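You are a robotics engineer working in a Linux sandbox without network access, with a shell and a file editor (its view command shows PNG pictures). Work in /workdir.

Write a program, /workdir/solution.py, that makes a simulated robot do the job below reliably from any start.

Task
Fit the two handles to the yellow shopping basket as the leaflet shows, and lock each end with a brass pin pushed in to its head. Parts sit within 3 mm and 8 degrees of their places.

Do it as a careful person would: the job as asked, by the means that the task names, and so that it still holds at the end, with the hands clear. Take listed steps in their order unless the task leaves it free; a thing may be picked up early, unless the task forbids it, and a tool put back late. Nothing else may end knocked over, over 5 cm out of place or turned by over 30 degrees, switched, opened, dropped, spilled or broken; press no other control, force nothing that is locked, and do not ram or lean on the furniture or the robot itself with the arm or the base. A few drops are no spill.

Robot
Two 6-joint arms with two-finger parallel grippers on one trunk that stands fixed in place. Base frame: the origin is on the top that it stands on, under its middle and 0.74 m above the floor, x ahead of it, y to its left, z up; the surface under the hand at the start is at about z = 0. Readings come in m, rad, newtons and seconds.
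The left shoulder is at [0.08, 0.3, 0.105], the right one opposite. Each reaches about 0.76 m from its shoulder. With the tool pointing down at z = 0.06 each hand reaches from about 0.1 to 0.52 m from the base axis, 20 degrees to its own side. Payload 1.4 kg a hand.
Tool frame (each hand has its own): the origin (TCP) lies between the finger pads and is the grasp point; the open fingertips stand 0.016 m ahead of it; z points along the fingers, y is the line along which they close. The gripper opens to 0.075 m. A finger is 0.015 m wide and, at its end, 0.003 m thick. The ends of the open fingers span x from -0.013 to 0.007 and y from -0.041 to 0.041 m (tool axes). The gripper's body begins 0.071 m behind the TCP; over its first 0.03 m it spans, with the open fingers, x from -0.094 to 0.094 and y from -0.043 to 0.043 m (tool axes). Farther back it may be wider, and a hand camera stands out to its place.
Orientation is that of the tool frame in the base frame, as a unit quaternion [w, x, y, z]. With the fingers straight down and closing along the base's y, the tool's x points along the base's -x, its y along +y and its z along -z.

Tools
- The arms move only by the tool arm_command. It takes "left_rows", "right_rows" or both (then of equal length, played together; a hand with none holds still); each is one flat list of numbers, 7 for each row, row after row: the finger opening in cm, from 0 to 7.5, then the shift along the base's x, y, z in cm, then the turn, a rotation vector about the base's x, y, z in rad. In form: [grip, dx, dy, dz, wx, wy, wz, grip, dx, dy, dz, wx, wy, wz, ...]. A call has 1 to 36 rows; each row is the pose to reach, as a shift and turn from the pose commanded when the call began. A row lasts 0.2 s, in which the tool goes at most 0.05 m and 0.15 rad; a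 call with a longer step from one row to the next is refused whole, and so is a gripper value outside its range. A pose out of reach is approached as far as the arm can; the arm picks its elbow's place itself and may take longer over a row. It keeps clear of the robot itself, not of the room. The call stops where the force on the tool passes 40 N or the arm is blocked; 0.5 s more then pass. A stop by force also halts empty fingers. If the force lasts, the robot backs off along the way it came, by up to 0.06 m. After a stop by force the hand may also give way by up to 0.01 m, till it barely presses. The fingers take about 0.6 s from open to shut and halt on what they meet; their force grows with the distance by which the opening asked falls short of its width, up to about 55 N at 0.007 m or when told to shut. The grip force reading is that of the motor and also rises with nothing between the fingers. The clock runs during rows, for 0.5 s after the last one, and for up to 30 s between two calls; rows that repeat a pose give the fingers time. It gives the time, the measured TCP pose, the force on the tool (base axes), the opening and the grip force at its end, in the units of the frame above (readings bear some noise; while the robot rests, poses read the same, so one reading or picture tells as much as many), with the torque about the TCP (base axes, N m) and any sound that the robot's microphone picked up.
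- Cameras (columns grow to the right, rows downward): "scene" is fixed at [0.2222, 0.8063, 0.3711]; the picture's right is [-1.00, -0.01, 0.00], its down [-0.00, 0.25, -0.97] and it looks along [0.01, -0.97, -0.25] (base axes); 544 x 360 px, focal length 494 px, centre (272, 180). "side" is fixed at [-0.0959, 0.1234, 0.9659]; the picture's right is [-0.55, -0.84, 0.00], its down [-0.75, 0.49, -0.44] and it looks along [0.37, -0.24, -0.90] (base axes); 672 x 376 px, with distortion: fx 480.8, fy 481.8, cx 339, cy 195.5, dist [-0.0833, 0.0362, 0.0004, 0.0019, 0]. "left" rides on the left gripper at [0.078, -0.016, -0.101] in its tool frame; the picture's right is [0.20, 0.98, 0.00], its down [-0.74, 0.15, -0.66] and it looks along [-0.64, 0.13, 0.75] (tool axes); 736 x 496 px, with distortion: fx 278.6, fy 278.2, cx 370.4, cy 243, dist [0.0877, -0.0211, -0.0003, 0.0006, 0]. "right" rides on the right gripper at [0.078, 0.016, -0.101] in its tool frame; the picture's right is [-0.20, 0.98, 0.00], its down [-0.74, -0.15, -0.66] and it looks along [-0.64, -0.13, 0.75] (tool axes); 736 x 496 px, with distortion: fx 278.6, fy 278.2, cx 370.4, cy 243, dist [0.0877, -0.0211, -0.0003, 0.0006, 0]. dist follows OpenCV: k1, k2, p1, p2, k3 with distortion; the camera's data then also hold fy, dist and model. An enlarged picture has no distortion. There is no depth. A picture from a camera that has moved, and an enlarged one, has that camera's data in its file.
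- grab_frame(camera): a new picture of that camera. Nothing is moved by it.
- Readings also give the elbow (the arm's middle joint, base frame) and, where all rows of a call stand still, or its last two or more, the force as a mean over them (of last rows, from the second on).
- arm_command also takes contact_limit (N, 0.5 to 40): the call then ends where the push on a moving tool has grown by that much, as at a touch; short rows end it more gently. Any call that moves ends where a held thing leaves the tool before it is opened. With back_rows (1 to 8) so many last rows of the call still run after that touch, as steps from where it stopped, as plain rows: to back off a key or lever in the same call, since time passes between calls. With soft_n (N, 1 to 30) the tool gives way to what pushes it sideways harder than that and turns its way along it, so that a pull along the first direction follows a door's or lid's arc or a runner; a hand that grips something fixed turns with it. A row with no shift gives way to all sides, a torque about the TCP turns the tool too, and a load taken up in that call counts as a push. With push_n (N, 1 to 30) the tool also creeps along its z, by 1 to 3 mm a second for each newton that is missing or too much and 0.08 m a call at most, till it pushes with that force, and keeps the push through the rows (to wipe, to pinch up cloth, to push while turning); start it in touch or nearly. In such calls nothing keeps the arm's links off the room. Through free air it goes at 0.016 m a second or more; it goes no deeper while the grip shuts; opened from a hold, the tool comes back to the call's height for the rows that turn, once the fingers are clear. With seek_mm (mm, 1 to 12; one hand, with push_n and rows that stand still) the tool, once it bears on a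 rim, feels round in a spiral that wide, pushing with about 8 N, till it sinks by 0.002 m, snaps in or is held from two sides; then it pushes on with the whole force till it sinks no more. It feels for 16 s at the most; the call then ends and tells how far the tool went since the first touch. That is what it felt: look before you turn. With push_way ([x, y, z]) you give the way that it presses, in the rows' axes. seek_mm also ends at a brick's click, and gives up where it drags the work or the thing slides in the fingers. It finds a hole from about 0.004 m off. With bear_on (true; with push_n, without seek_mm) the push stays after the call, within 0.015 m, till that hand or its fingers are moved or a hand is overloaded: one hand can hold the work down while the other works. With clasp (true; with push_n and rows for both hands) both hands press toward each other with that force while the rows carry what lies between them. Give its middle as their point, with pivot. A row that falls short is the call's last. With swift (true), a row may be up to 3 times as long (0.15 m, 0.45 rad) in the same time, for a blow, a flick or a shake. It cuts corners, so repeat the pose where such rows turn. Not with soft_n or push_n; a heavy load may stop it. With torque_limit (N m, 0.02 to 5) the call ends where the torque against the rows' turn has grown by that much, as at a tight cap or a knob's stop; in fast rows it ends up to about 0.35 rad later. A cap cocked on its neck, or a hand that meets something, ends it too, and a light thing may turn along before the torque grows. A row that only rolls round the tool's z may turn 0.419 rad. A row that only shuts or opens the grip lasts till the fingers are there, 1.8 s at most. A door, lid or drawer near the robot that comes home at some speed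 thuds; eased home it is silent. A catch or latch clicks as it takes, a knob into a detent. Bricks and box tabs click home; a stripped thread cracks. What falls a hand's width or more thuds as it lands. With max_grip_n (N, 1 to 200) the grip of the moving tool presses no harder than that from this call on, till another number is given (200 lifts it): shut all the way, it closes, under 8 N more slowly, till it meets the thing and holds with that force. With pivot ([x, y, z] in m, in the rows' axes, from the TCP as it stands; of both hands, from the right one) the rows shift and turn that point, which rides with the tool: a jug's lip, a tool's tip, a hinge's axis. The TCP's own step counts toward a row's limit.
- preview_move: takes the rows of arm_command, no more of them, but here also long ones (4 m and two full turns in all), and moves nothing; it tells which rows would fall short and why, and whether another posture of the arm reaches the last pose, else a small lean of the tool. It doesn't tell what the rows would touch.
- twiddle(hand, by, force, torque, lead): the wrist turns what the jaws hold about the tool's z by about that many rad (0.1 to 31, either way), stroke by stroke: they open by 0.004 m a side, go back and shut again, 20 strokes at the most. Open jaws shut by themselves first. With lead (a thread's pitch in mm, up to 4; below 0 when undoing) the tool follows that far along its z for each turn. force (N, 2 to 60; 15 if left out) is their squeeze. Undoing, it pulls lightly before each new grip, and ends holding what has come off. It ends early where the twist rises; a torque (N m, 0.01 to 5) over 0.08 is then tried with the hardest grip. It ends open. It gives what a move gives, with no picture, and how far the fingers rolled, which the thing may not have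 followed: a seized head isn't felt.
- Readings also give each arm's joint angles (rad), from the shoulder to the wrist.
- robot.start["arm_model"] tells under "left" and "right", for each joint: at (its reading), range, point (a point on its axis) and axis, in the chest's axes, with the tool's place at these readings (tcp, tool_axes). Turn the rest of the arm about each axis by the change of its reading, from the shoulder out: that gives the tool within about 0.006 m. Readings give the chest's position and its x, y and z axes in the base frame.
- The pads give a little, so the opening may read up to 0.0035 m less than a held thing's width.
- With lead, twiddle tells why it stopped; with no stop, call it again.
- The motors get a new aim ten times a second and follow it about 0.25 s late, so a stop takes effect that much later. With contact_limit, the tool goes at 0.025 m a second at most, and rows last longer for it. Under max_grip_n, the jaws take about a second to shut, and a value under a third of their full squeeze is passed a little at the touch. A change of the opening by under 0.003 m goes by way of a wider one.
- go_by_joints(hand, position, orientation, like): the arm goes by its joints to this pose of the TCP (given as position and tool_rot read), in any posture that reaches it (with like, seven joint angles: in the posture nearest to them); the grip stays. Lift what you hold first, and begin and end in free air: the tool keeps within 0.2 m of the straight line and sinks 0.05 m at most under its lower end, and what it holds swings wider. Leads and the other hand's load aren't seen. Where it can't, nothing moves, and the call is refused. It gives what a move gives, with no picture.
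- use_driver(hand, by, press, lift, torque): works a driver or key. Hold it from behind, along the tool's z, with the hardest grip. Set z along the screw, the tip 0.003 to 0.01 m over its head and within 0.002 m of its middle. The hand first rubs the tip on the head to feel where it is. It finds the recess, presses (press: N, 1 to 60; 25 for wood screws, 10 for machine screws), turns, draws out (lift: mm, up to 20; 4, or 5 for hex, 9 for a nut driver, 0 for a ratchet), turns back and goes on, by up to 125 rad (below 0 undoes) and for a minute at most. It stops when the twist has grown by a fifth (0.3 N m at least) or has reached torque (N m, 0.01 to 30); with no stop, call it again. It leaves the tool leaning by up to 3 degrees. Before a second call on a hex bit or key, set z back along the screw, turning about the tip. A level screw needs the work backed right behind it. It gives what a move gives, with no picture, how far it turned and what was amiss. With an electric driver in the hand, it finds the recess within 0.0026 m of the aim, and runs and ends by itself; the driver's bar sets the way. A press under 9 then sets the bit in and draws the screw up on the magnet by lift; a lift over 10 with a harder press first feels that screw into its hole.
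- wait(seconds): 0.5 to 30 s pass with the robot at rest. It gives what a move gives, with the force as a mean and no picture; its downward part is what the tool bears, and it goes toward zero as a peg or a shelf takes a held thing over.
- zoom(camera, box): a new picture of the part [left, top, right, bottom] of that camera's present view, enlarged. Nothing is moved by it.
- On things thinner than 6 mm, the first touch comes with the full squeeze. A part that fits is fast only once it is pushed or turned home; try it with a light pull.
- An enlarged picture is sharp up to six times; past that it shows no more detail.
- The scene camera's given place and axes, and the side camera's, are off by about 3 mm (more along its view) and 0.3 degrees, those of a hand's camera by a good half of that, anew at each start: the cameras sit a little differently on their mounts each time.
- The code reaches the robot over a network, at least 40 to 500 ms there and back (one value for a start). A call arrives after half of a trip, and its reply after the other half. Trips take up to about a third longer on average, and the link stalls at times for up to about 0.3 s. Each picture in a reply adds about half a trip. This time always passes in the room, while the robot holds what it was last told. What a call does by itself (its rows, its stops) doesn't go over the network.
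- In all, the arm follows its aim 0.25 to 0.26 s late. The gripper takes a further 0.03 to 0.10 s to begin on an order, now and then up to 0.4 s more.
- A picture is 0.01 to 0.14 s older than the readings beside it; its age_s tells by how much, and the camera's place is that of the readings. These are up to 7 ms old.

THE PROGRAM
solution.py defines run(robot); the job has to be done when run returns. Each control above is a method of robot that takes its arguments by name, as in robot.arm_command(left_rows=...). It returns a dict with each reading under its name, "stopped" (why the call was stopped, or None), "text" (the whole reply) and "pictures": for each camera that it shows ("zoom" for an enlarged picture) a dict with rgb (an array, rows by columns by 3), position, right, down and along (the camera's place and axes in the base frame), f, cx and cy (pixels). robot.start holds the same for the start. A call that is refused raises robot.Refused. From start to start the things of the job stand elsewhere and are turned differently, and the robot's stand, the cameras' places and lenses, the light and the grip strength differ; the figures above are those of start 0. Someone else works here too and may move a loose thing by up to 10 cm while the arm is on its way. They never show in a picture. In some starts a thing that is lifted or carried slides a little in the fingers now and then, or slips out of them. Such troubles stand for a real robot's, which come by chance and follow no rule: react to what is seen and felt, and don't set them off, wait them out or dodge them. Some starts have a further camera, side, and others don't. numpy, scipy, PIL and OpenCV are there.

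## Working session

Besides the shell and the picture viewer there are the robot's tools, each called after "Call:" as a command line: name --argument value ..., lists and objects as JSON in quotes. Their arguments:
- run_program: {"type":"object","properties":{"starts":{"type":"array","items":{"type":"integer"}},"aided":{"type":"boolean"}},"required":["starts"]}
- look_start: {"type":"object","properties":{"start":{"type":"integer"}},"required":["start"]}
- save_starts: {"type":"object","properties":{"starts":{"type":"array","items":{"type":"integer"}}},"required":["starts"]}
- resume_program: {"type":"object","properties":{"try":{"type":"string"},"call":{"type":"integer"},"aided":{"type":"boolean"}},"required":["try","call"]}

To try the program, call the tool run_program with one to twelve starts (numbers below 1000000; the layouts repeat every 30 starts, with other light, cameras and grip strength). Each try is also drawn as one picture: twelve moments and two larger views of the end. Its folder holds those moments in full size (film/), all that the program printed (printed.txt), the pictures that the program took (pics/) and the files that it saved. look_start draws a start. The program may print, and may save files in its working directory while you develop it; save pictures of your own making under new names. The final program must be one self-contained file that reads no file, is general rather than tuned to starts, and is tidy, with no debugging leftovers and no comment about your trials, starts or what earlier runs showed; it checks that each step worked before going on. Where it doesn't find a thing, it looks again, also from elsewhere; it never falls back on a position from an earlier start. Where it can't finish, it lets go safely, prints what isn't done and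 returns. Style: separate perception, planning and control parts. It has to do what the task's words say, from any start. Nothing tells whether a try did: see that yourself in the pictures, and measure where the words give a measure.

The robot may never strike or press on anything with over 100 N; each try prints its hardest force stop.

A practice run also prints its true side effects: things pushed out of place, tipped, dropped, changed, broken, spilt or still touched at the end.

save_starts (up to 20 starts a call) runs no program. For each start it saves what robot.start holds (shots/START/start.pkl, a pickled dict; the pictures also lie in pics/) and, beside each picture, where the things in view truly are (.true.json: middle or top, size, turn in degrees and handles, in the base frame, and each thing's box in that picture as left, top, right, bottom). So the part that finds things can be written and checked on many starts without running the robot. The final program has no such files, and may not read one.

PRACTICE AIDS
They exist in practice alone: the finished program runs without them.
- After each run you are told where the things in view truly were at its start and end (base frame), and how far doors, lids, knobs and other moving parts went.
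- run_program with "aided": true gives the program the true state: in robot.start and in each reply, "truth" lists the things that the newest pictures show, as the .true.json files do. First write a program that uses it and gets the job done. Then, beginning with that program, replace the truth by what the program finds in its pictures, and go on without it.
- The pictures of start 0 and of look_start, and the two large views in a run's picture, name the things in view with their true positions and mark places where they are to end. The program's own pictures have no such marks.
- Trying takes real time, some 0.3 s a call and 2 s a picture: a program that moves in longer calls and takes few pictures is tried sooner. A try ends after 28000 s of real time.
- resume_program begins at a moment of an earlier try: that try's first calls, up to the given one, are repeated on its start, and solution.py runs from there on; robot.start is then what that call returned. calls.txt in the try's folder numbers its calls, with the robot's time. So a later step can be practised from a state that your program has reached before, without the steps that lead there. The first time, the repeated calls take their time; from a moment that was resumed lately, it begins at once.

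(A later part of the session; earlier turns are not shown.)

Call:
run_program --starts '[76,84,85,86,87,88,89,90,93,101,109,113]'

```text
start 76: the program ran to its end; ended at 661 s after 502 calls; force stops 0; side effects: none; picture: runs/034_start76/film.png
truly, at the start (base frame, m): shopping basket middle [0.206, -0.044, 0.055], turned -83.0 degrees; basket handle middle [0.165, 0.112, 0.065], turned -87.0 degrees; brass pin middle [0.284, 0.212, 0.006], turned -15.0 degrees; brass pin middle [0.281, 0.117, 0.006], turned -133.0 degrees; basket handle middle [0.188, -0.21, 0.065], turned -91.0 degrees; brass pin middle [0.204, -0.33, 0.006], turned 75.0 degrees; brass pin middle [0.339, -0.282, 0.006], turned -93.0 degrees; wing nut middle [0.325, 0.295, 0.01], turned -20.0 degrees; wing nut middle [0.325, 0.37, 0.01], turned -70.0 degrees; strap guide middle [0.265, 0.27, 0.017], turned -90.0 degrees; brass spacer middle [0.265, 0.325, 0.011], turned -90.0 degrees; brass spacer middle [0.265, 0.375, 0.011], turned -90.0 degrees; leaflet middle [0.5, -0.117, 0.133], turned -90.0 degrees; roller middle [0.2, 0.285, 0.011], turned -90.0 degrees; roller middle [0.2, 0.355, 0.011], turned -90.0 degrees; handle holder middle [0.188, -0.235, 0.012], turned -91.0 degrees
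truly, at the end (base frame, m): shopping basket middle [0.209, -0.033, 0.055], turned -83.0 degrees; basket handle middle [0.2, 0.047, 0.133], turned -83.0 degrees; brass pin middle [0.269, -0.116, 0.089], turned 7.0 degrees; brass pin middle [0.248, 0.06, 0.089], turned -173.0 degrees; basket handle middle [0.219, -0.114, 0.133], turned -83.0 degrees; brass pin middle [0.15, 0.05, 0.089], turned -176.0 degrees; brass pin middle [0.17, -0.127, 0.089], turned 4.0 degrees; strap guide middle [0.265, 0.27, 0.017], turned -90.0 degrees; brass spacer middle [0.265, 0.325, 0.011], turned -90.0 degrees; brass spacer middle [0.265, 0.375, 0.011], turned -90.0 degrees; wing nut middle [0.325, 0.295, 0.01], turned -20.0 degrees; wing nut middle [0.325, 0.37, 0.01], turned -70.0 degrees; roller middle [0.2, 0.355, 0.011], turned -90.0 degrees; roller middle [0.2, 0.285, 0.011], turned -90.0 degrees; handle holder middle [0.188, -0.235, 0.012], turned -91.0 degrees; handle holder middle [0.164, 0.137, 0.012], turned -87.0 degrees
Trouble: the right arm was stopped: stopped in row 21 (right hand): the held thing left the tool; the commanded pose is now the measured one.
Both handles are fitted and locked.

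start 84: the program ran to its end; ended at 737 s after 592 calls; force stops 0; side effects: none; picture: runs/034_start84/film.png
truly, at the start (base frame, m): shopping basket middle [0.18, -0.07, 0.055], turned 5.0 degrees; basket handle middle [0.319, 0.087, 0.065], turned -87.0 degrees; brass pin middle [0.08, 0.14, 0.006], turned 3.0 degrees; brass pin middle [0.175, 0.104, 0.006], turned 168.0 degrees; basket handle middle [0.239, -0.279, 0.065], turned -67.0 degrees; brass pin middle [0.324, -0.447, 0.006], turned 93.0 degrees; brass pin middle [0.4, -0.218, 0.006], turned 40.0 degrees; wing nut middle [0.325, 0.32, 0.01], turned -70.0 degrees; wing nut middle [0.325, 0.245, 0.01], turned -20.0 degrees; brass spacer middle [0.265, 0.275, 0.011], turned -90.0 degrees; brass spacer middle [0.265, 0.325, 0.011], turned -90.0 degrees; strap guide middle [0.265, 0.22, 0.017], turned -90.0 degrees; handle holder middle [0.248, -0.302, 0.012], turned -67.0 degrees; roller middle [0.2, 0.305, 0.011], turned -90.0 degrees; handle holder middle [0.318, 0.111, 0.012], turned -87.0 degrees; roller middle [0.2, 0.235, 0.011], turned -90.0 degrees
truly, at the end (base frame, m): shopping basket middle [0.149, -0.097, 0.055], turned 24.0 degrees; basket handle middle [0.222, -0.064, 0.133], turned 24.0 degrees; brass pin middle [0.089, -0.179, 0.089], turned -68.0 degrees; brass pin middle [0.048, -0.088, 0.089], turned -68.0 degrees; basket handle middle [0.075, -0.131, 0.133], turned 24.0 degrees; brass pin middle [0.209, -0.016, 0.089], turned 111.0 degrees; brass pin middle [0.25, -0.106, 0.089], turned 114.0 degrees; handle holder middle [0.248, -0.302, 0.012], turned -67.0 degrees; brass spacer middle [0.265, 0.325, 0.011], turned -90.0 degrees; brass spacer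 middle [0.265, 0.275, 0.011], turned -90.0 degrees; wing nut middle [0.325, 0.32, 0.01], turned -70.0 degrees; roller middle [0.2, 0.305, 0.011], turned -90.0 degrees; strap guide middle [0.265, 0.22, 0.017], turned -90.0 degrees; wing nut middle [0.325, 0.245, 0.01], turned -20.0 degrees; roller middle [0.2, 0.235, 0.011], turned -90.0 degrees; straightener base middle [0.26, 0.522, 0.03], turned -90.0 degrees
Trouble: a pin is no longer where it was.
Both handles are fitted and locked.

start 85: the program ran to its end; ended at 898 s after 690 calls; force stops 0; side effects: none; picture: runs/034_start85/film.png
truly, at the start (base frame, m): shopping basket middle [0.265, -0.054, 0.055], turned 176.0 degrees; basket handle middle [0.28, 0.153, 0.065], turned -88.0 degrees; brass pin middle [0.082, 0.108, 0.006], turned -101.0 degrees; brass pin middle [0.346, 0.096, 0.006], turned -152.0 degrees; basket handle middle [0.234, -0.209, 0.065], turned -93.0 degrees; brass pin middle [0.318, -0.322, 0.006], turned -83.0 degrees; brass pin middle [0.363, -0.229, 0.006], turned -109.0 degrees; wing nut middle [0.325, 0.295, 0.01], turned -20.0 degrees; wing nut middle [0.325, 0.37, 0.01], turned -70.0 degrees; strap guide middle [0.265, 0.27, 0.017], turned -90.0 degrees; brass spacer middle [0.265, 0.325, 0.011], turned -90.0 degrees; handle holder middle [0.279, 0.178, 0.012], turned -88.0 degrees; handle holder middle [0.233, -0.234, 0.012], turned -93.0 degrees; leaflet middle [0.556, -0.139, 0.133], turned -97.0 degrees; roller middle [0.2, 0.285, 0.011], turned -90.0 degrees; roller middle [0.2, 0.355, 0.011], turned -90.0 degrees
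truly, at the end (base frame, m): shopping basket middle [0.251, -0.058, 0.055], turned 170.0 degrees; basket handle middle [0.33, -0.073, 0.133], turned -10.0 degrees; brass pin middle [0.155, -0.091, 0.089], turned -104.0 degrees; brass pin middle [0.172, 0.007, 0.089], turned -100.0 degrees; basket handle middle [0.172, -0.043, 0.133], turned -11.0 degrees; brass pin middle [0.329, -0.123, 0.089], turned 84.0 degrees; brass pin middle [0.347, -0.025, 0.089], turned 77.0 degrees; strap guide middle [0.265, 0.27, 0.017], turned -90.0 degrees; brass spacer middle [0.265, 0.325, 0.011], turned -90.0 degrees; brass spacer middle [0.265, 0.375, 0.011], turned -90.0 degrees; roller middle [0.2, 0.355, 0.011], turned -90.0 degrees; handle holder middle [0.233, -0.234, 0.012], turned -93.0 degrees; roller middle [0.2, 0.285, 0.011], turned -90.0 degrees; wing nut middle [0.325, 0.37, 0.01], turned -70.0 degrees; wing nut middle [0.325, 0.295, 0.01], turned -20.0 degrees; handle holder middle [0.279, 0.178, 0.012], turned -88.0 degrees
Both handles are fitted and locked.

start 86: the program ran to its end; ended at 895 s after 712 calls; force stops 0; side effects: none; picture: runs/034_start86/film.png
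truly, at the start (base frame, m): shopping basket middle [0.189, -0.062, 0.055], turned 179.0 degrees; basket handle middle [0.25, 0.142, 0.065], turned -89.0 degrees; brass pin middle [0.341, 0.075, 0.006], turned 96.0 degrees; brass pin middle [0.415, 0.242, 0.006], turned -178.0 degrees; basket handle middle [0.26, -0.215, 0.065], turned -90.0 degrees; brass pin middle [0.193, -0.296, 0.005], turned -99.0 degrees; brass pin middle [0.218, -0.35, 0.006], turned -8.0 degrees; wing nut middle [0.325, 0.295, 0.01], turned -20.0 degrees; wing nut middle [0.325, 0.37, 0.01], turned -70.0 degrees; strap guide middle [0.265, 0.27, 0.017], turned -90.0 degrees; brass spacer middle [0.265, 0.325, 0.011], turned -90.0 degrees; handle holder middle [0.26, -0.24, 0.012], turned -90.0 degrees; brass spacer middle [0.265, 0.375, 0.011], turned -90.0 degrees; handle holder middle [0.25, 0.167, 0.012], turned -89.0 degrees; roller middle [0.2, 0.285, 0.011], turned -90.0 degrees; roller middle [0.2, 0.355, 0.011], turned -90.0 degrees
truly, at the end (base frame, m): shopping basket middle [0.196, -0.059, 0.055], turned 172.0 degrees; basket handle middle [0.116, -0.047, 0.133], turned 172.0 degrees; brass pin middle [0.291, -0.022, 0.089], turned 83.0 degrees; brass pin middle [0.116, 0.003, 0.089], turned -100.0 degrees; basket handle middle [0.276, -0.069, 0.133], turned -8.0 degrees; brass pin middle [0.102, -0.096, 0.089], turned -99.0 degrees; strap guide middle [0.265, 0.27, 0.017], turned -90.0 degrees; brass spacer middle [0.265, 0.325, 0.011], turned -90.0 degrees; brass spacer middle [0.265, 0.375, 0.011], turned -90.0 degrees; wing nut middle [0.325, 0.295, 0.01], turned -20.0 degrees; wing nut middle [0.325, 0.37, 0.01], turned -70.0 degrees; roller middle [0.2, 0.355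, 0.011], turned -90.0 degrees; roller middle [0.2, 0.285, 0.011], turned -90.0 degrees; handle holder middle [0.26, -0.24, 0.012], turned -90.0 degrees; handle holder middle [0.25, 0.167, 0.012], turned -90.0 degrees; straightener base middle [0.26, 0.572, 0.03], turned -90.0 degrees
Trouble: the left arm was stopped: out of reach.
Trouble: the pin does not show between the fingers.
Trouble: the left arm was stopped: out of reach.
Both handles are fitted and locked.

start 87: the program ran to its end; ended at 635 s after 540 calls; force stops 0; side effects: none; picture: runs/034_start87/film.png
truly, at the start (base frame, m): shopping basket middle [0.271, -0.025, 0.055], turned 171.0 degrees; basket handle middle [0.213, 0.138, 0.065], turned -84.0 degrees; brass pin middle [0.3, 0.288, 0.006], turned -146.0 degrees; brass pin middle [0.327, 0.167, 0.006], turned -31.0 degrees; basket handle middle [0.203, -0.206, 0.065], turned -92.0 degrees; brass pin middle [0.127, -0.008, 0.006], turned -80.0 degrees; brass pin middle [0.37, -0.208, 0.006], turned -93.0 degrees; wing nut middle [0.275, 0.345, 0.01], turned -20.0 degrees; wing nut middle [0.275, 0.42, 0.01], turned -70.0 degrees; strap guide middle [0.215, 0.32, 0.017], turned -90.0 degrees; handle holder middle [0.202, -0.231, 0.012], turned -92.0 degrees; brass spacer middle [0.215, 0.375, 0.011], turned -90.0 degrees; handle holder middle [0.211, 0.163, 0.012], turned -84.0 degrees; roller middle [0.15, 0.335, 0.011], turned -90.0 degrees; leaflet middle [0.509, 0.032, 0.133], turned -85.0 degrees; roller middle [0.15, 0.405, 0.011], turned -90.0 degrees
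truly, at the end (base frame, m): shopping basket middle [0.267, -0.036, 0.055], turned 139.0 degrees; basket handle middle [0.207, 0.017, 0.133], turned 139.0 degrees; brass pin middle [0.233, 0.059, 0.089], turned -131.0 degrees; brass pin middle [0.168, -0.016, 0.089], turned -131.0 degrees; basket handle middle [0.327, -0.09, 0.133], turned -41.0 degrees; brass pin middle [0.367, -0.058, 0.089], turned 46.0 degrees; brass pin middle [0.301, -0.133, 0.089], turned 46.0 degrees; strap guide middle [0.215, 0.32, 0.017], turned -90.0 degrees; wing nut middle [0.275, 0.345, 0.01], turned -20.0 degrees; brass spacer middle [0.215, 0.375, 0.011], turned -90.0 degrees; wing nut middle [0.275, 0.42, 0.01], turned -70.0 degrees; roller middle [0.15, 0.335, 0.011], turned -90.0 degrees; handle holder middle [0.202, -0.231, 0.012], turned -92.0 degrees; roller middle [0.15, 0.405, 0.011], turned -90.0 degrees; handle holder middle [0.211, 0.163, 0.012], turned -84.0 degrees; cover plate middle [0.326, 0.61, 0.017], turned -90.0 degrees
Both handles are fitted and locked.

start 88: the program ran to its end; ended at 875 s after 646 calls; force stops 0; side effects: none; picture: runs/034_start88/film.png
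truly, at the start (base frame, m): shopping basket middle [0.233, -0.101, 0.055], turned -5.0 degrees; basket handle middle [0.293, 0.072, 0.065], turned -92.0 degrees; brass pin middle [0.179, 0.083, 0.006], turned 155.0 degrees; brass pin middle [0.396, -0.006, 0.006], turned -18.0 degrees; basket handle middle [0.218, -0.341, 0.065], turned -84.0 degrees; brass pin middle [0.237, -0.27, 0.006], turned -34.0 degrees; brass pin middle [0.331, -0.464, 0.006], turned 170.0 degrees; wing nut middle [0.325, 0.27, 0.01], turned -70.0 degrees; wing nut middle [0.325, 0.195, 0.01], turned -20.0 degrees; brass spacer middle [0.265, 0.275, 0.011], turned -90.0 degrees; brass spacer middle [0.265, 0.225, 0.011], turned -90.0 degrees; cover plate middle [0.376, 0.46, 0.017], turned -90.0 degrees; plate rest middle [0.375, 0.46, 0.007], turned -90.0 degrees; strap guide middle [0.265, 0.17, 0.017], turned -90.0 degrees; roller middle [0.2, 0.255, 0.011], turned -90.0 degrees; straightener base middle [0.26, 0.472, 0.03], turned -90.0 degrees
truly, at the end (base frame, m): shopping basket middle [0.242, -0.099, 0.055], turned -3.0 degrees; basket handle middle [0.323, -0.103, 0.133], turned -3.0 degrees; brass pin middle [0.328, -0.154, 0.089], turned 85.0 degrees; brass pin middle [0.156, -0.043, 0.089], turned -98.0 degrees; basket handle middle [0.161, -0.094, 0.133], turned -3.0 degrees; brass pin middle [0.334, -0.054, 0.089], turned 87.0 degrees; brass pin middle [0.151, -0.143, 0.089], turned -93.0 degrees; handle holder middle [0.221, -0.366, 0.012], turned -84.0 degrees; brass spacer middle [0.265, 0.275, 0.011], turned -90.0 degrees; wing nut middle [0.325, 0.27, 0.01], turned -70.0 degrees; brass spacer middle [0.265, 0.225, 0.011], turned -90.0 degrees; roller middle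 [0.2, 0.255, 0.011], turned -90.0 degrees; straightener base middle [0.26, 0.472, 0.03], turned -90.0 degrees; strap guide middle [0.265, 0.17, 0.017], turned -90.0 degrees; wing nut middle [0.325, 0.195, 0.01], turned -20.0 degrees; cover plate middle [0.376, 0.46, 0.017], turned -90.0 degrees
Trouble: the basket moves before the pin has reached it.
Trouble: the basket moves before the pin has reached it.
Trouble: the pin cannot reach its hole as it is held.
Both handles are fitted and locked.

start 89: the program ran to its end; ended at 971 s after 765 calls; force stops 0; side effects: none; picture: runs/034_start89/film.png
truly, at the start (base frame, m): shopping basket middle [0.287, 0.138, 0.055], turned 92.0 degrees; basket handle middle [0.217, 0.306, 0.065], turned -97.0 degrees; brass pin middle [0.187, -0.011, 0.006], turned -60.0 degrees; brass pin middle [0.39, 0.273, 0.006], turned -72.0 degrees; basket handle middle [0.21, -0.065, 0.065], turned -90.0 degrees; brass pin middle [0.095, -0.018, 0.006], turned 99.0 degrees; brass pin middle [0.34, 0.011, 0.006], turned -42.0 degrees; handle holder middle [0.221, 0.331, 0.012], turned -97.0 degrees; wing nut middle [0.275, 0.445, 0.01], turned -20.0 degrees; strap guide middle [0.215, 0.42, 0.017], turned -90.0 degrees; leaflet middle [0.561, 0.09, 0.133], turned -94.0 degrees; brass spacer middle [0.215, 0.475, 0.011], turned -90.0 degrees; wing nut middle [0.275, 0.52, 0.01], turned -70.0 degrees; roller middle [0.15, 0.435, 0.011], turned -90.0 degrees; handle holder middle [0.21, -0.09, 0.012], turned -90.0 degrees; brass spacer middle [0.215, 0.525, 0.011], turned -90.0 degrees
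truly, at the end (base frame, m): shopping basket middle [0.299, 0.137, 0.055], turned 98.0 degrees; basket handle middle [0.287, 0.217, 0.133], turned -82.0 degrees; brass pin middle [0.336, 0.232, 0.089], turned -169.0 degrees; brass pin middle [0.261, 0.043, 0.089], turned 2.0 degrees; basket handle middle [0.309, 0.057, 0.133], turned -82.0 degrees; brass pin middle [0.236, 0.218, 0.089], turned -169.0 degrees; brass pin middle [0.36, 0.056, 0.089], turned 7.0 degrees; handle holder middle [0.221, 0.331, 0.012], turned -97.0 degrees; strap guide middle [0.215, 0.42, 0.017], turned -90.0 degrees; wing nut middle [0.275, 0.445, 0.01], turned -20.0 degrees; brass spacer middle [0.215, 0.475, 0.011], turned -90.0 degrees; roller middle [0.15, 0.435, 0.011], turned -90.0 degrees; wing nut middle [0.275, 0.52, 0.01], turned -70.0 degrees; brass spacer middle [0.215, 0.525, 0.011], turned -90.0 degrees; roller middle [0.15, 0.505, 0.011], turned -90.0 degrees; handle holder middle [0.21, -0.09, 0.012], turned -90.0 degrees
Trouble: the pin cannot reach its hole as it is held.
Trouble: the right arm was stopped: out of reach.
While clearing the right hand: something is in the right hand's way.
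Trouble: a hand is still loaded.
Both handles are fitted and locked.

start 90: the program ran to its end; ended at 619 s after 468 calls; force stops 0; side effects: none; picture: runs/034_start90/film.png
truly, at the start (base frame, m): shopping basket middle [0.208, -0.104, 0.055], turned -78.0 degrees; basket handle middle [0.216, 0.07, 0.065], turned -69.0 degrees; brass pin middle [0.333, 0.098, 0.006], turned 71.0 degrees; brass pin middle [0.373, -0.026, 0.006], turned -106.0 degrees; basket handle middle [0.309, -0.286, 0.065], turned -83.0 degrees; brass pin middle [0.187, -0.28, 0.006], turned 163.0 degrees; brass pin middle [0.365, -0.089, 0.006], turned 143.0 degrees; wing nut middle [0.325, 0.32, 0.01], turned -70.0 degrees; wing nut middle [0.325, 0.245, 0.01], turned -20.0 degrees; handle holder middle [0.312, -0.31, 0.012], turned -83.0 degrees; brass spacer middle [0.265, 0.275, 0.011], turned -90.0 degrees; brass spacer middle [0.265, 0.325, 0.011], turned -90.0 degrees; strap guide middle [0.265, 0.22, 0.017], turned -90.0 degrees; roller middle [0.2, 0.305, 0.011], turned -90.0 degrees; roller middle [0.2, 0.235, 0.011], turned -90.0 degrees; cover plate middle [0.376, 0.51, 0.017], turned -90.0 degrees
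truly, at the end (base frame, m): shopping basket middle [0.206, -0.104, 0.055], turned -76.0 degrees; basket handle middle [0.187, -0.026, 0.133], turned -76.0 degrees; brass pin middle [0.234, -0.006, 0.089], turned -166.0 degrees; brass pin middle [0.276, -0.178, 0.089], turned 14.0 degrees; basket handle middle [0.225, -0.183, 0.133], turned -77.0 degrees; brass pin middle [0.179, -0.202, 0.089], turned 17.0 degrees; brass pin middle [0.137, -0.029, 0.089], turned -167.0 degrees; brass spacer middle [0.265, 0.325, 0.011], turned -90.0 degrees; handle holder middle [0.311, -0.311, 0.012], turned -82.0 degrees; wing nut middle [0.325, 0.32, 0.01], turned -70.0 degrees; brass spacer middle [0.265, 0.275, 0.011], turned -90.0 degrees; roller middle [0.2, 0.305, 0.011], turned -90.0 degrees; strap guide middle [0.265, 0.22, 0.017], turned -90.0 degrees; wing nut middle [0.325, 0.245, 0.01], turned -20.0 degrees; roller middle [0.2, 0.235, 0.011], turned -90.0 degrees; straightener base middle [0.26, 0.523, 0.03], turned -90.0 degrees
Both handles are fitted and locked.

start 93: the program ran to its end; ended at 686 s after 550 calls; force stops 0; side effects: none; picture: runs/034_start93/film.png
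truly, at the start (base frame, m): shopping basket middle [0.294, 0.01, 0.055], turned -91.0 degrees; basket handle middle [0.223, 0.222, 0.065], turned -93.0 degrees; brass pin middle [0.162, -0.002, 0.006], turned -169.0 degrees; brass pin middle [0.315, 0.166, 0.006], turned 172.0 degrees; basket handle middle [0.325, -0.198, 0.065], turned -103.0 degrees; brass pin middle [0.065, -0.164, 0.006], turned 54.0 degrees; brass pin middle [0.318, -0.125, 0.006], turned -160.0 degrees; wing nut middle [0.325, 0.345, 0.01], turned -20.0 degrees; handle holder middle [0.32, -0.223, 0.012], turned -103.0 degrees; strap guide middle [0.265, 0.32, 0.017], turned -90.0 degrees; wing nut middle [0.325, 0.42, 0.01], turned -70.0 degrees; brass spacer middle [0.265, 0.375, 0.011], turned -90.0 degrees; handle holder middle [0.225, 0.247, 0.012], turned -93.0 degrees; brass spacer middle [0.265, 0.425, 0.011], turned -90.0 degrees; roller middle [0.2, 0.335, 0.011], turned -90.0 degrees; roller middle [0.2, 0.405, 0.011], turned -90.0 degrees
truly, at the end (base frame, m): shopping basket middle [0.299, 0.007, 0.055], turned -90.0 degrees; basket handle middle [0.299, 0.087, 0.133], turned -90.0 degrees; brass pin middle [0.348, 0.095, 0.089], turned 180.0 degrees; brass pin middle [0.249, 0.095, 0.089], turned -178.0 degrees; basket handle middle [0.299, -0.074, 0.133], turned -90.0 degrees; brass pin middle [0.348, -0.082, 0.089], turned -1.0 degrees; strap guide middle [0.265, 0.32, 0.017], turned -90.0 degrees; brass spacer middle [0.265, 0.375, 0.011], turned -90.0 degrees; wing nut middle [0.325, 0.345, 0.01], turned -20.0 degrees; roller middle [0.2, 0.335, 0.011], turned -90.0 degrees; brass spacer middle [0.265, 0.425, 0.011], turned -90.0 degrees; handle holder middle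 [0.225, 0.247, 0.012], turned -93.0 degrees; wing nut middle [0.325, 0.42, 0.01], turned -70.0 degrees; roller middle [0.2, 0.405, 0.011], turned -90.0 degrees; handle holder middle [0.319, -0.223, 0.012], turned -103.0 degrees; cover plate middle [0.376, 0.61, 0.017], turned -90.0 degrees
Both handles are fitted and locked.

start 101: the program ran to its end; ended at 942 s after 749 calls; force stops 0; side effects: none; picture: runs/034_start101/film.png
truly, at the start (base frame, m): shopping basket middle [0.223, -0.03, 0.055], turned -116.0 degrees; basket handle middle [0.26, 0.135, 0.065], turned -90.0 degrees; brass pin middle [0.456, 0.138, 0.006], turned 45.0 degrees; basket handle middle [0.23, -0.204, 0.065], turned -84.0 degrees; brass pin middle [0.355, -0.215, 0.006], turned -119.0 degrees; brass pin middle [0.336, -0.342, 0.006], turned 121.0 degrees; wing nut middle [0.325, 0.295, 0.01], turned -20.0 degrees; wing nut middle [0.325, 0.37, 0.01], turned -70.0 degrees; strap guide middle [0.265, 0.27, 0.017], turned -90.0 degrees; brass spacer middle [0.265, 0.325, 0.011], turned -90.0 degrees; brass spacer middle [0.265, 0.375, 0.011], turned -90.0 degrees; handle holder middle [0.233, -0.229, 0.012], turned -84.0 degrees; handle holder middle [0.26, 0.16, 0.012], turned -90.0 degrees; leaflet middle [0.534, -0.12, 0.133], turned -95.0 degrees; roller middle [0.2, 0.285, 0.011], turned -90.0 degrees; roller middle [0.2, 0.355, 0.011], turned -90.0 degrees
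truly, at the end (base frame, m): shopping basket middle [0.247, -0.024, 0.055], turned -99.0 degrees; basket handle middle [0.26, 0.055, 0.133], turned -99.0 degrees; brass pin middle [0.31, 0.055, 0.089], turned 172.0 degrees; brass pin middle [0.183, -0.103, 0.089], turned -12.0 degrees; basket handle middle [0.234, -0.104, 0.133], turned -99.0 degrees; brass pin middle [0.282, -0.12, 0.089], turned -11.0 degrees; brass pin middle [0.212, 0.071, 0.089], turned -13.0 degrees; strap guide middle [0.265, 0.27, 0.017], turned -90.0 degrees; brass spacer middle [0.265, 0.325, 0.011], turned -90.0 degrees; brass spacer middle [0.265, 0.375, 0.011], turned -90.0 degrees; wing nut middle [0.325, 0.295, 0.01], turned -20.0 degrees; wing nut middle [0.325, 0.37, 0.01], turned -70.0 degrees; roller middle [0.2, 0.355, 0.011], turned -90.0 degrees; handle holder middle [0.233, -0.229, 0.012], turned -84.0 degrees; roller middle [0.2, 0.285, 0.011], turned -90.0 degrees; handle holder middle [0.26, 0.16, 0.012], turned -90.0 degrees
Trouble: a pin is no longer where it was.
Trouble: the pin does not show between the fingers.
Both handles are fitted and locked.

start 109: the program ran to its end; ended at 653 s after 518 calls; force stops 0; side effects: none; picture: runs/034_start109/film.png
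truly, at the start (base frame, m): shopping basket middle [0.255, 0.007, 0.055], turned -61.0 degrees; basket handle middle [0.26, 0.185, 0.065], turned -90.0 degrees; brass pin middle [0.058, 0.139, 0.006], turned -148.0 degrees; brass pin middle [0.392, 0.19, 0.006], turned -14.0 degrees; basket handle middle [0.26, -0.165, 0.065], turned -90.0 degrees; brass pin middle [0.105, -0.156, 0.006], turned -42.0 degrees; brass pin middle [0.436, -0.233, 0.006], turned 85.0 degrees; wing nut middle [0.325, 0.345, 0.01], turned -20.0 degrees; wing nut middle [0.325, 0.42, 0.01], turned -70.0 degrees; brass spacer middle [0.265, 0.375, 0.011], turned -90.0 degrees; handle holder middle [0.26, 0.21, 0.012], turned -90.0 degrees; handle holder middle [0.26, -0.19, 0.012], turned -90.0 degrees; brass spacer middle [0.265, 0.425, 0.011], turned -90.0 degrees; roller middle [0.2, 0.335, 0.011], turned -90.0 degrees; roller middle [0.2, 0.405, 0.011], turned -90.0 degrees; leaflet middle [0.564, 0.086, 0.133], turned -100.0 degrees
truly, at the end (base frame, m): shopping basket middle [0.253, 0.004, 0.055], turned -77.0 degrees; basket handle middle [0.234, 0.083, 0.133], turned -77.0 degrees; brass pin middle [0.281, 0.102, 0.089], turned -166.0 degrees; brass pin middle [0.225, -0.094, 0.089], turned 14.0 degrees; basket handle middle [0.271, -0.075, 0.133], turned -77.0 degrees; brass pin middle [0.184, 0.079, 0.089], turned -167.0 degrees; brass pin middle [0.321, -0.072, 0.089], turned 13.0 degrees; strap guide middle [0.265, 0.32, 0.017], turned -90.0 degrees; brass spacer middle [0.265, 0.375, 0.011], turned -90.0 degrees; wing nut middle [0.325, 0.345, 0.01], turned -20.0 degrees; roller middle [0.2, 0.335, 0.011], turned -90.0 degrees; brass spacer middle [0.265, 0.425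, 0.011], turned -90.0 degrees; handle holder middle [0.26, 0.21, 0.012], turned -90.0 degrees; wing nut middle [0.325, 0.42, 0.01], turned -70.0 degrees; roller middle [0.2, 0.405, 0.011], turned -90.0 degrees; handle holder middle [0.26, -0.19, 0.012], turned -90.0 degrees
Both handles are fitted and locked.

start 113: the program ran to its end; ended at 1362 s after 955 calls; force stops 0; side effects: none; picture: runs/034_start113/film.png
truly, at the start (base frame, m): shopping basket middle [0.255, -0.07, 0.055], turned 2.0 degrees; basket handle middle [0.26, 0.135, 0.065], turned -90.0 degrees; brass pin middle [0.128, 0.073, 0.006], turned -115.0 degrees; brass pin middle [0.198, 0.214, 0.006], turned -91.0 degrees; basket handle middle [0.239, -0.228, 0.065], turned -91.0 degrees; brass pin middle [0.224, -0.317, 0.005], turned 135.0 degrees; brass pin middle [0.222, -0.363, 0.006], turned -10.0 degrees; wing nut middle [0.325, 0.295, 0.01], turned -20.0 degrees; wing nut middle [0.325, 0.37, 0.01], turned -70.0 degrees; strap guide middle [0.265, 0.27, 0.017], turned -90.0 degrees; brass spacer middle [0.265, 0.325, 0.011], turned -90.0 degrees; brass spacer middle [0.265, 0.375, 0.011], turned -90.0 degrees; handle holder middle [0.239, -0.253, 0.012], turned -91.0 degrees; handle holder middle [0.26, 0.16, 0.012], turned -90.0 degrees; roller middle [0.2, 0.285, 0.011], turned -90.0 degrees; roller middle [0.2, 0.355, 0.011], turned -90.0 degrees
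truly, at the end (base frame, m): shopping basket middle [0.25, -0.068, 0.055], turned -8.0 degrees; basket handle middle [0.33, -0.079, 0.133], turned 172.0 degrees; brass pin middle [0.169, -0.005, 0.089], turned -99.0 degrees; brass pin middle [0.331, -0.13, 0.089], turned 71.0 degrees; basket handle middle [0.17, -0.056, 0.133], turned -8.0 degrees; brass pin middle [0.346, -0.031, 0.089], turned 83.0 degrees; brass pin middle [0.154, -0.104, 0.089], turned -98.0 degrees; strap guide middle [0.265, 0.27, 0.017], turned -90.0 degrees; brass spacer middle [0.265, 0.325, 0.011], turned -90.0 degrees; brass spacer middle [0.265, 0.375, 0.011], turned -90.0 degrees; wing nut middle [0.325, 0.295, 0.01], turned -20.0 degrees; wing nut middle [0.325, 0.37, 0.01], turned -70.0 degrees; handle holder middle [0.237, -0.247, 0.012], turned -94.0 degrees; roller middle [0.2, 0.355, 0.011], turned -90.0 degrees; roller middle [0.2, 0.285, 0.011], turned -90.0 degrees; handle holder middle [0.265, 0.145, 0.012], turned -84.0 degrees
Trouble: a pin is no longer where it was.
Trouble: the fingers did not get a proper hold.
Trouble: something is in the left hand's way.
Trouble: something is in the left hand's way.
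Trouble: something is in the left hand's way.
Trouble: something is in the left hand's way.
Trouble: something is in the left hand's way.
Trouble: a pose is beyond the right arm's reach.
Both handles are fitted and locked.
```

```bash
cd /workdir; ls runs/034_start86 runs/034_start86/film; cat runs/034_start86/printed.txt | cut -c1-300; cat summ.py | head -40; df -h . | tail -1
```

```text
runs/034_start86:
calls.txt
film
film.png
pics
printed.txt
solution.py

runs/034_start86/film:
00_0s.png
01_40s.png
02_71s.png
03_110s.png
04_165s.png
05_207s.png
06_293s.png
07_369s.png
08_514s.png
09_709s.png
10_787s.png
11_895s.png
Trouble: the left arm was stopped: out of reach.
Trouble: the pin does not show between the fingers.
Trouble: the left arm was stopped: out of reach.
Both handles are fitted and locked.
import json,pickle,glob
for s in range(30):
    try: t=json.load(open(f'shots/{s}/pics/000_scene.true.json'))['things']
    except: continue
    d=pickle.load(open(f'shots/{s}/start.pkl','rb'))
    print('==',s,list(d['pictures']),d['left_position'],d['right_position'], d.get('chest position'))
    for x in t:
        if any(k in x['name'] for k in ('basket','pin','holder')):
            print('   ',x['name'],x['centre'],x['size'],x['yaw'],x['tilt'])
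    print('    others:',sorted(set(x['name'] for x in t if not any(k in x['name'] for k in ('basket','pin','holder')))))
/dev/vda        252G  5.6G   76G   7% /
```

View /workdir/runs/034_start86/film.png

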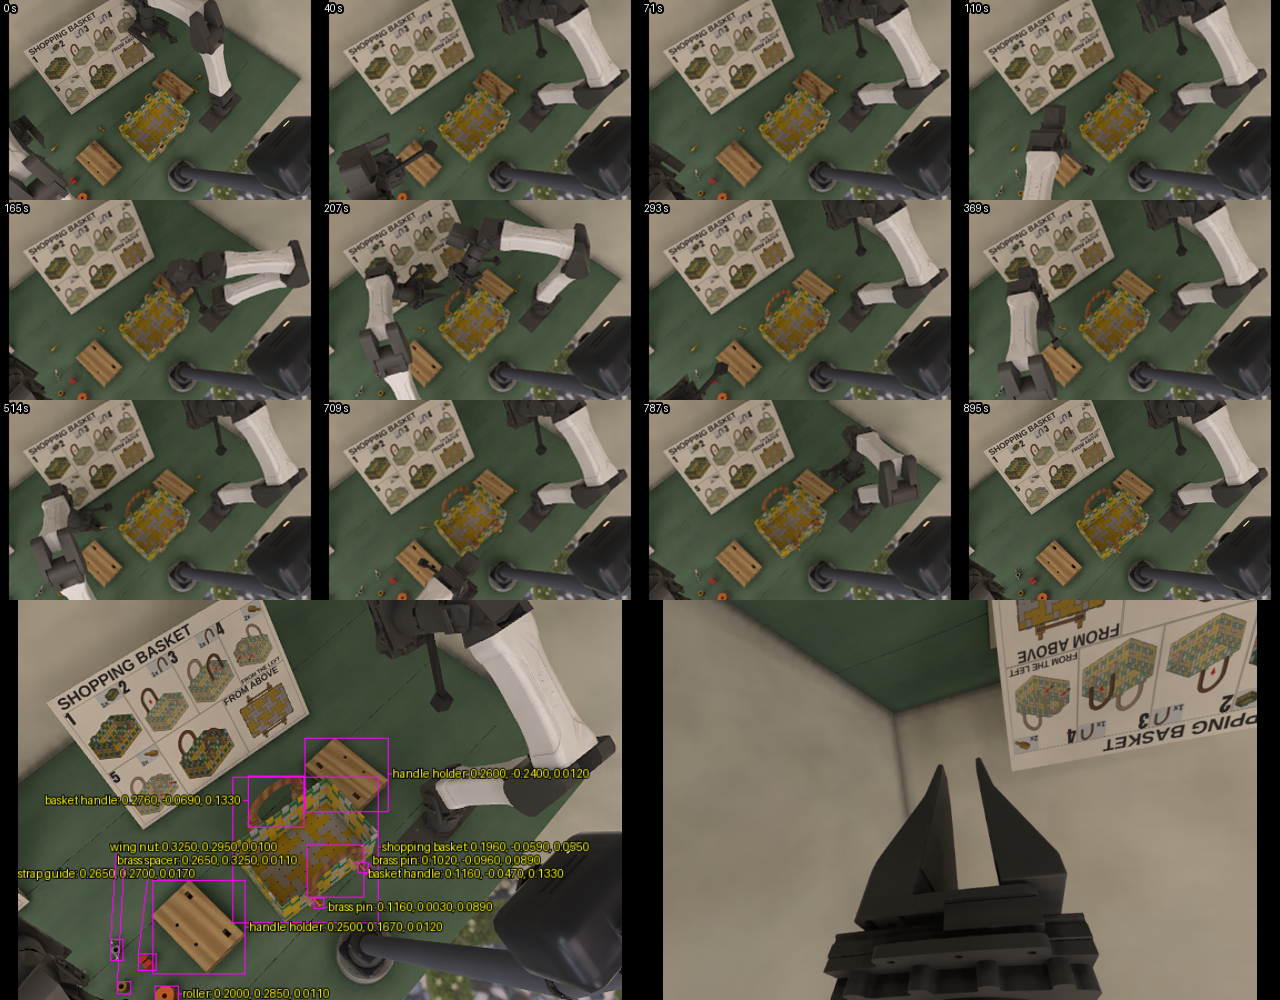

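```bash
cd /workdir; ls runs/034_start86/pics | tail -12; tail -30 runs/034_start86/calls.txt | cut -c1-160; cat v.py; cat src/75_lookout.py
```

```text
755_right.json
755_right.png
756_zoom.json
756_zoom.png
758_right.json
758_right.png
759_zoom.json
759_zoom.png
761_right.json
761_right.png
762_zoom.json
762_zoom.png
683 868.0 s arm_command
684 868.0 s grab_frame
685 868.9 s arm_command
686 869.6 s arm_command
687 870.4 s arm_command
688 871.2 s arm_command
689 871.2 s grab_frame
690 872.1 s arm_command
691 872.2 s grab_frame
692 873.0 s arm_command
693 873.1 s grab_frame
694 873.9 s arm_command
695 874.0 s grab_frame
696 874.8 s arm_command
697 874.9 s grab_frame
698 876.5 s arm_command
699 880.3 s arm_command
700 880.3 s grab_frame
701 880.5 s zoom
702 883.7 s arm_command
703 883.7 s grab_frame
704 883.9 s zoom
705 887.6 s arm_command
706 887.7 s grab_frame
707 887.8 s zoom
708 890.6 s arm_command
709 890.7 s grab_frame
710 890.8 s zoom
711 892.1 s arm_command
712 895.2 s arm_command
"""v.py RUN:N ... shows the pictures taken at those calls"""
from dev import *
ims=[]; C={}
for a in sys.argv[1:]:
    if ':' not in a: continue
    r,ns=a.split(':'); L=C.setdefault(r,loadrun('runs/'+r))
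    for n in ns.split(','):
        e=[e for e in L if e['n']<=int(n) and e.get('file')][-1]; im=bgr(entrypic(e)); cv2.putText(im,f"{r} {e['n']}",(5,20),0,.7,(0,0,255),2); ims.append(im)
k=[a for a in sys.argv[1:] if ':' not in a]
tile(ims,int(k[0]) if k else 3,k=float(k[1]) if len(k)>1 else .66)


# =============================================================================
# Control: both arms, and looking about
# =============================================================================

class Station:
    """Both arms and what is known of the table."""

    def __init__(self, robot):
        self.rng = np.random.default_rng(0)
        self.calibration = Calibration()
        self.arms = {side: Arm(robot, name, self.calibration) for name, side in SIDES.items()}
        self.scene = Scene()
        self.failed, self.daring = [], 0.0

    def planner(self):
        return Planner(self.scene, {side: self.calibration.offsets(side) for side in self.arms}, self.rng, self.failed, self.daring)

    def other(self, arm):
        return self.arms[-arm.side]

    def space(self, arm):
        return arm.space(self.scene.obstacles(), self.other(arm).boxes())

    # ---- free moves

    def path(self, arm, joints):
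        """A free way to the posture, or None. What the hand carries passes over the basket only if it has to."""
        space = self.space(arm)
        choices = [(space, 0.018), (space, 0.009)]
        if len(arm.load) and self.scene.basket is not None:
            choices.insert(0, (replace(space, barred=[basket_mouth(self.scene.basket)]), 0.018))
        paths = (space.path(arm.joints, joints, margin, self.rng) for space, margin in choices)
        return next(filter(None, paths), None)

    def move(self, arm, joints):
        path = self.path(arm, joints) if joint_room(joints) > -0.1 else None
        if path is None:
            raise Stuck(f"no free way for the {arm.name} arm")
        arm.travel(path)

    def move_to(self, arm, tool):
        self.move(arm, joints_for(arm.side, tool))

    def rest(self, arm):
        if np.abs(arm.joints - rest_joints(arm.side)).max() > 0.1:
            self.move(arm, rest_joints(arm.side))

    def bring_out(self, side):
        """The arm on that side, with the other one out of its way."""
        self.rest(self.arms[-side])
        return self.arms[side]

    def go_to_view(self, arm, views, scores):
        """Brings the camera to the best place that it can get to, and gives that place's index or None."""
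        for index in views.ranked(scores, self.space(arm), arm.joints)[:4]:
            path = self.path(arm, views.joints[index])
            if path is not None:
                arm.travel(path, strict=False)
                return index
        return None

    # ---- looking

    def picture(self, arm):
        picture = arm.picture()
        picture.cover([box.corners() for box in self.other(arm).body() + arm.body()[:2]], 0.02)
        return picture

    def look(self, arm, touched=False):
        """A picture, and the basket as seen in it or None. It learns from the basket, which may have been touched.

        A sight that is at odds with what is known is repeated before it is believed.
        """
        for repeated in (False, True):
            picture, before = self.picture(arm), self.scene.basket
            fit = locate_basket(picture.without(self.scene.on_basket()), before)
            if not is_basket(fit):
                trace('no basket', '%.2f' % fit.likeness, fit.edges)
                return picture, None
            seen = inverse(picture.camera) @ fit.frame
            for moved in (True,) if touched or before is None else (False, True) if repeated else (False,):
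                if self.calibration.sight(arm.side, arm.angles, arm.given_mount, seen, fit.information, moved):
                    if not moved:
                        self.scene.drift(self.calibration.basket @ inverse(before))
                    self.scene.basket, picture.camera = self.calibration.basket, arm.camera
                    trace('look', arm.name, '%.2f' % fit.likeness, fit.edges, 'chi %.1f' % self.calibration.surprise, self.scene.basket)
                    return picture, picture.camera @ seen
                trace('ODD', arm.name, '%.2f' % fit.likeness, fit.edges, 'chi %.1f' % self.calibration.surprise, fit.frame)
            arm.pause()
        return picture, None if before is None else fit.frame

    def look_at_basket(self, arm, touched=False):
        for _ in range(2):
            picture, basket = self.look(arm, touched)
            if basket is not None:
                return picture, basket
        raise Stuck("the basket is not in sight")

    def brass_at(self, arm, picture, place):
        """An enlarged picture of the place, and the pixels of the brass patch there."""
        zoom = arm.zoom(picture, place + 0.028 * CUBE).among([*self.scene.basket_parts(), *map(holder_box, self.scene.holders)])
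        return zoom, brass_patch(zoom, place)

    def sight_pin(self, arm, guess):
        """The fit of a pin at about that pose; None if no brass shows there."""
        zoom, patch = self.brass_at(arm, self.picture(arm), guess[:3, 3])
        if not len(patch):
            return None
        fit = fit_hanging_pin(zoom, patch) if hangs(guess) else fit_lying_pin(zoom, patch, [yaw_of(guess)])
        trace('pin', '%.2f' % fit.likeness, fit.edges, fit.frame)
        return fit

    def watch(self, arms, eyes, points, worth):
        """Brings a hand's camera to one of the eyes, with the points and the basket in sight. Gives that arm.

        Worth rates viewpoints apart from that.
        """
        for arm in arms:
            views = Viewpoints(arm.side, arm.mount, arm.lens, aimed_postures(arm.side, arm.mount, eyes, points.mean(0), self.rng))
            if len(views.joints):
                idle = self.other(arm).body()
                shown = views.sees(points, [basket_hull(self.scene.basket), *self.scene.on_basket_except(points), *idle]).mean(1)
                scores = ramp(shown, 0.5, 1) * ramp(views.sees_basket(self.scene.basket, idle), 0.3, 0.9) * worth(views)
                if self.go_to_view(arm, views, scores) is not None:
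                    return arm
        raise Stuck("no place to look from")

    def watch_handle(self, arms, handle):
        angles = np.linspace(0, np.pi, 7)
        points = carry(handle, np.r_[np.c_[np.cos(angles), 0 * angles, np.sin(angles)] * SOCKET_X + ARCH_Z * EZ,
                                     [(SOCKET_X, 0, 0.045), (-SOCKET_X, 0, 0.045)]])
        alike = self.scene.on_basket_except(points) + [box for other in self.scene.handles for box in handle_boxes(other)]

        def worth(views):
            sight = views.eyes - points.mean(0)
            facing = np.abs(unit(sight) @ handle[:3, 1]) / length(sight)
            return facing * views.apart_from(alike, points) ** 3 * (0.5 + views.apart_from(list(map(holder_box, self.scene.holders)), points))

        return self.watch(arms, handle_eyes(handle, self.rng), points, worth)

    def sight_handle(self, arm, picture, guess, spread=UPRIGHT):
        """The handle that is at about that pose, or None."""
        picture = picture.among(basket_boxes(self.scene.basket) + list(map(holder_box, self.scene.holders)))
        zoom = arm.zoom(picture, carry(guess, CUBE * (0.065, 0.005, 0.065) + 0.06 * EZ))
        fit = fit_handle([zoom.without([box_between(self.scene.basket, *ends) for ends in socket_boxes()], 0.005)], guess, spread)
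        trace('handle', '%.2f' % fit.likeness, fit.edges, inverse(guess) @ fit.frame)
        return fit.frame if fit.likeness > 0.45 and fit.edges >= 25 else None

    def height_of_handle(self, arm, face):
        """How far the handle on that side is above its seat, at its higher end; None if there is none."""
        picture, basket = self.look_at_basket(arm)
        for height in (0, HANDLE_HOVER / 2):
            handle = self.sight_handle(arm, picture, shifted(seat(basket, face), height * EZ))
            if handle is not None:
                return carry(inverse(seat(basket, face)) @ handle, LEG_ENDS)[:, 2].max()
        return None

    def sight_seat(self, arms, face):
        return self.height_of_handle(self.watch_handle(arms, seat(self.scene.basket, face)), face)

    def sight_head(self, arms, socket):
        """The pose, in the basket's frame, of the pin in that socket; None if none shows."""
        home = hole(self.scene.basket, *socket)
        points = carry(home, CUBE * (10 * MM, 5 * MM, 0) + (-4 * MM, 0, HEAD_RADIUS))
        below = replace(self.scene, fitted=[], pinned=[])

        def worth(views):
            clear = views.sees(points, [box for face in self.scene.fitted for box in handle_boxes(seat(self.scene.basket, face))]).all(1)
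            return clear * (0.3 + bare_behind(views.eyes[:, None], points, below, [])) / length(views.eyes - home[:3, 3])

        arm = self.watch(arms, around(self.rng, home, (-0.045, -0.09, 0.1), (0.03, 0.09, 0.2)), points, worth)
        picture, basket = self.look_at_basket(arm)
        home = hole(basket, *socket)
        zoom = arm.zoom(picture, carry(home, 0.022 * CUBE - 4 * MM * EX))
        fit = fit_head(zoom.among([box for face in self.scene.fitted for box in handle_boxes(seat(basket, face))]), home)
        trace('head', '%.2f' % fit.likeness, fit.edges, inverse(home) @ fit.frame, 'eye', carry(inverse(home), picture.eye), truths('brass pin'))
        return inverse(basket) @ fit.frame if fit.likeness > 0.55 and fit.edges >= 16 else None

    def sight_held_pin(self, arm, near):
        """Looks at the pin in the fingers against the bare table, near that posture. Gives its pose in the camera's axes."""
        blend = self.rng.choice([0, 0, 0.5, 1], (1500, 1))
        joints = near + blend * (arm.joints - near) + self.rng.random((1500, 1)) * self.rng.normal(size=(1500, 6)) * (0.3, 0.3, 0.3, 0.4, 0.4, 0.8)
        views = Viewpoints(arm.side, arm.mount, arm.lens, joints[joint_room(joints) > 0.12])
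        around_pin = carry(arm.held.frame, CUBE * (0.022, 0.012, 0.006) + 8 * MM * EX)
        points = placed(tool_frame(arm.side, views.joints), np.c_[around_pin, np.zeros(8)])[..., :3]
        bare = bare_behind(views.eyes[:, None], points, self.scene, self.other(arm).body())
        beside = basket_mouth(self.scene.basket).distance(points.mean(1)) > 0.025
        if self.go_to_view(arm, views, bare ** 8 * beside / (0.03 + views.travel(near))) is None:
            raise Stuck("no place to look at the pin")
        picture = arm.picture()
        zoom = arm.zoom(picture, carry(arm.tool, around_pin))
        fit = fit_held_pin(zoom, arm.tool @ arm.held.frame, arm.tool)
        trace('held', '%.2f' % fit.likeness, fit.edges, inverse(arm.tool @ arm.held.frame) @ fit.frame)
        if fit.likeness < 0.7:
            raise Stuck("the pin does not show between the fingers")
        arm.held.frame = inverse(arm.tool) @ fit.frame
        return inverse(zoom.camera) @ fit.frame

    # ---- the survey

    def survey_views(self, arm):
        return Viewpoints(arm.side, arm.mount, arm.lens, survey_postures(arm.side, arm.mount, self.rng))

    def get_bearings(self):
        """Finds the basket and looks at it with each hand at several rolls, which tells the arms' errors."""
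        for arm in self.arms.values():
            arm.travel([arm.joints, arm.joints - (0, 0.25, 0, 0, 0, 0), rest_joints(arm.side)], strict=False)
        middle = np.array(list(itertools.product(np.linspace(0.1, 0.45, 6), np.linspace(-0.22, 0.22, 7), (0.05,))))
        for arm in self.arms.values():
            views, sights = self.survey_views(arm), 0
            untried = np.ones(len(views.joints))
            for roll in (-1.5, 0, 1.5, -0.8, 0.8, -1.5, 0):
                points = middle if self.scene.basket is None else basket_hull(self.scene.basket).corners()
                share = views.sees(points, self.other(arm).boxes()).mean(1)
                near = np.minimum(1, 0.36 / length(views.eyes - points.mean(0)))
                rolled = np.exp(-(views.joints[:, 5] - roll * arm.side) ** 2)
                index = self.go_to_view(arm, views, untried * share ** 3 * near * rolled)
                if index is not None:
                    untried[views.travel(views.joints[index]) < 0.08] = 0
                    sights += self.look(arm)[1] is not None
                if sights == 3:
                    break
            self.rest(arm)
        if self.scene.basket is None:
            raise Stuck("the basket was not found")

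    def survey(self, thorough):
        """Looks over the whole table and finds all that stands or lies on it; if thorough, also pins that are half hidden."""
        self.scene = Scene(self.scene.basket, fitted=self.scene.fitted, pinned=self.scene.pinned)
        cells = table_grid(0.025).reshape(-1, 3)
        cells = cells[in_work_area(cells) & np.all([box.distance(cells) > 0.005 for box in ROBOT_BOXES], 0)]
        wanted, tried = np.ones(len(cells)), []
        for arm in self.arms.values():
            views = self.survey_views(arm)
            sight = views.eyes[:, None] - cells
            worth = views.sees(cells, [basket_hull(self.scene.basket), *self.other(arm).body()[2:5]])
            worth = worth * ramp(sight[..., 2] / length(sight), 0.45, 0.8) * ramp(cells[:, 1] * arm.side, -0.15, 0)
            for _ in range(7):
                scores = worth @ wanted
                enough = scores.max() < (14 if len(self.scene.pins) + len(self.scene.pinned) >= 4 else 3)
                index = None if enough else self.go_to_view(arm, views, scores)
                if index is None:
                    break
                picture = self.look(arm)[0].without([basket_hull(self.scene.basket), *self.scene.basket_parts()])
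                wanted *= 1 - 0.75 * worth[index] * picture.sees(cells)
                worth[views.travel(views.joints[index]) < 0.05] = 0
                self.scene.pictures.append(picture)
                self.add_pins(arm, picture, brass_spots(picture, 0.5 if thorough else 1), tried)
            self.rest(arm)
        take_stock(self.scene)

    def add_pins(self, arm, picture, spots, tried):
        """Looks closer at each new brass spot, but twice at most at one that is no pin."""
        for place in spots:
            known = any(length(picture.pixels(place) - picture.pixels(pin[:3, 3])) < 0.02 * picture.focal[0] / length(place - picture.eye)
                        for pin in self.scene.pins)
            if not known and sum(length(place - other) < 0.02 for other in tried) < 2:
                tried.append(place)
                zoom, patch = self.brass_at(arm, picture, place)
                fit = fit_any_pin(zoom, patch) if len(patch) else Fit(np.eye(4))
                trace('spot', '%.2f' % fit.likeness, fit.edges, fit.frame)
                if is_pin(fit) and all(length((fit.frame - other)[:3, 3]) > 0.012 for other in self.scene.pins):
                    self.scene.pins.append(at_rest(fit.frame))
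```

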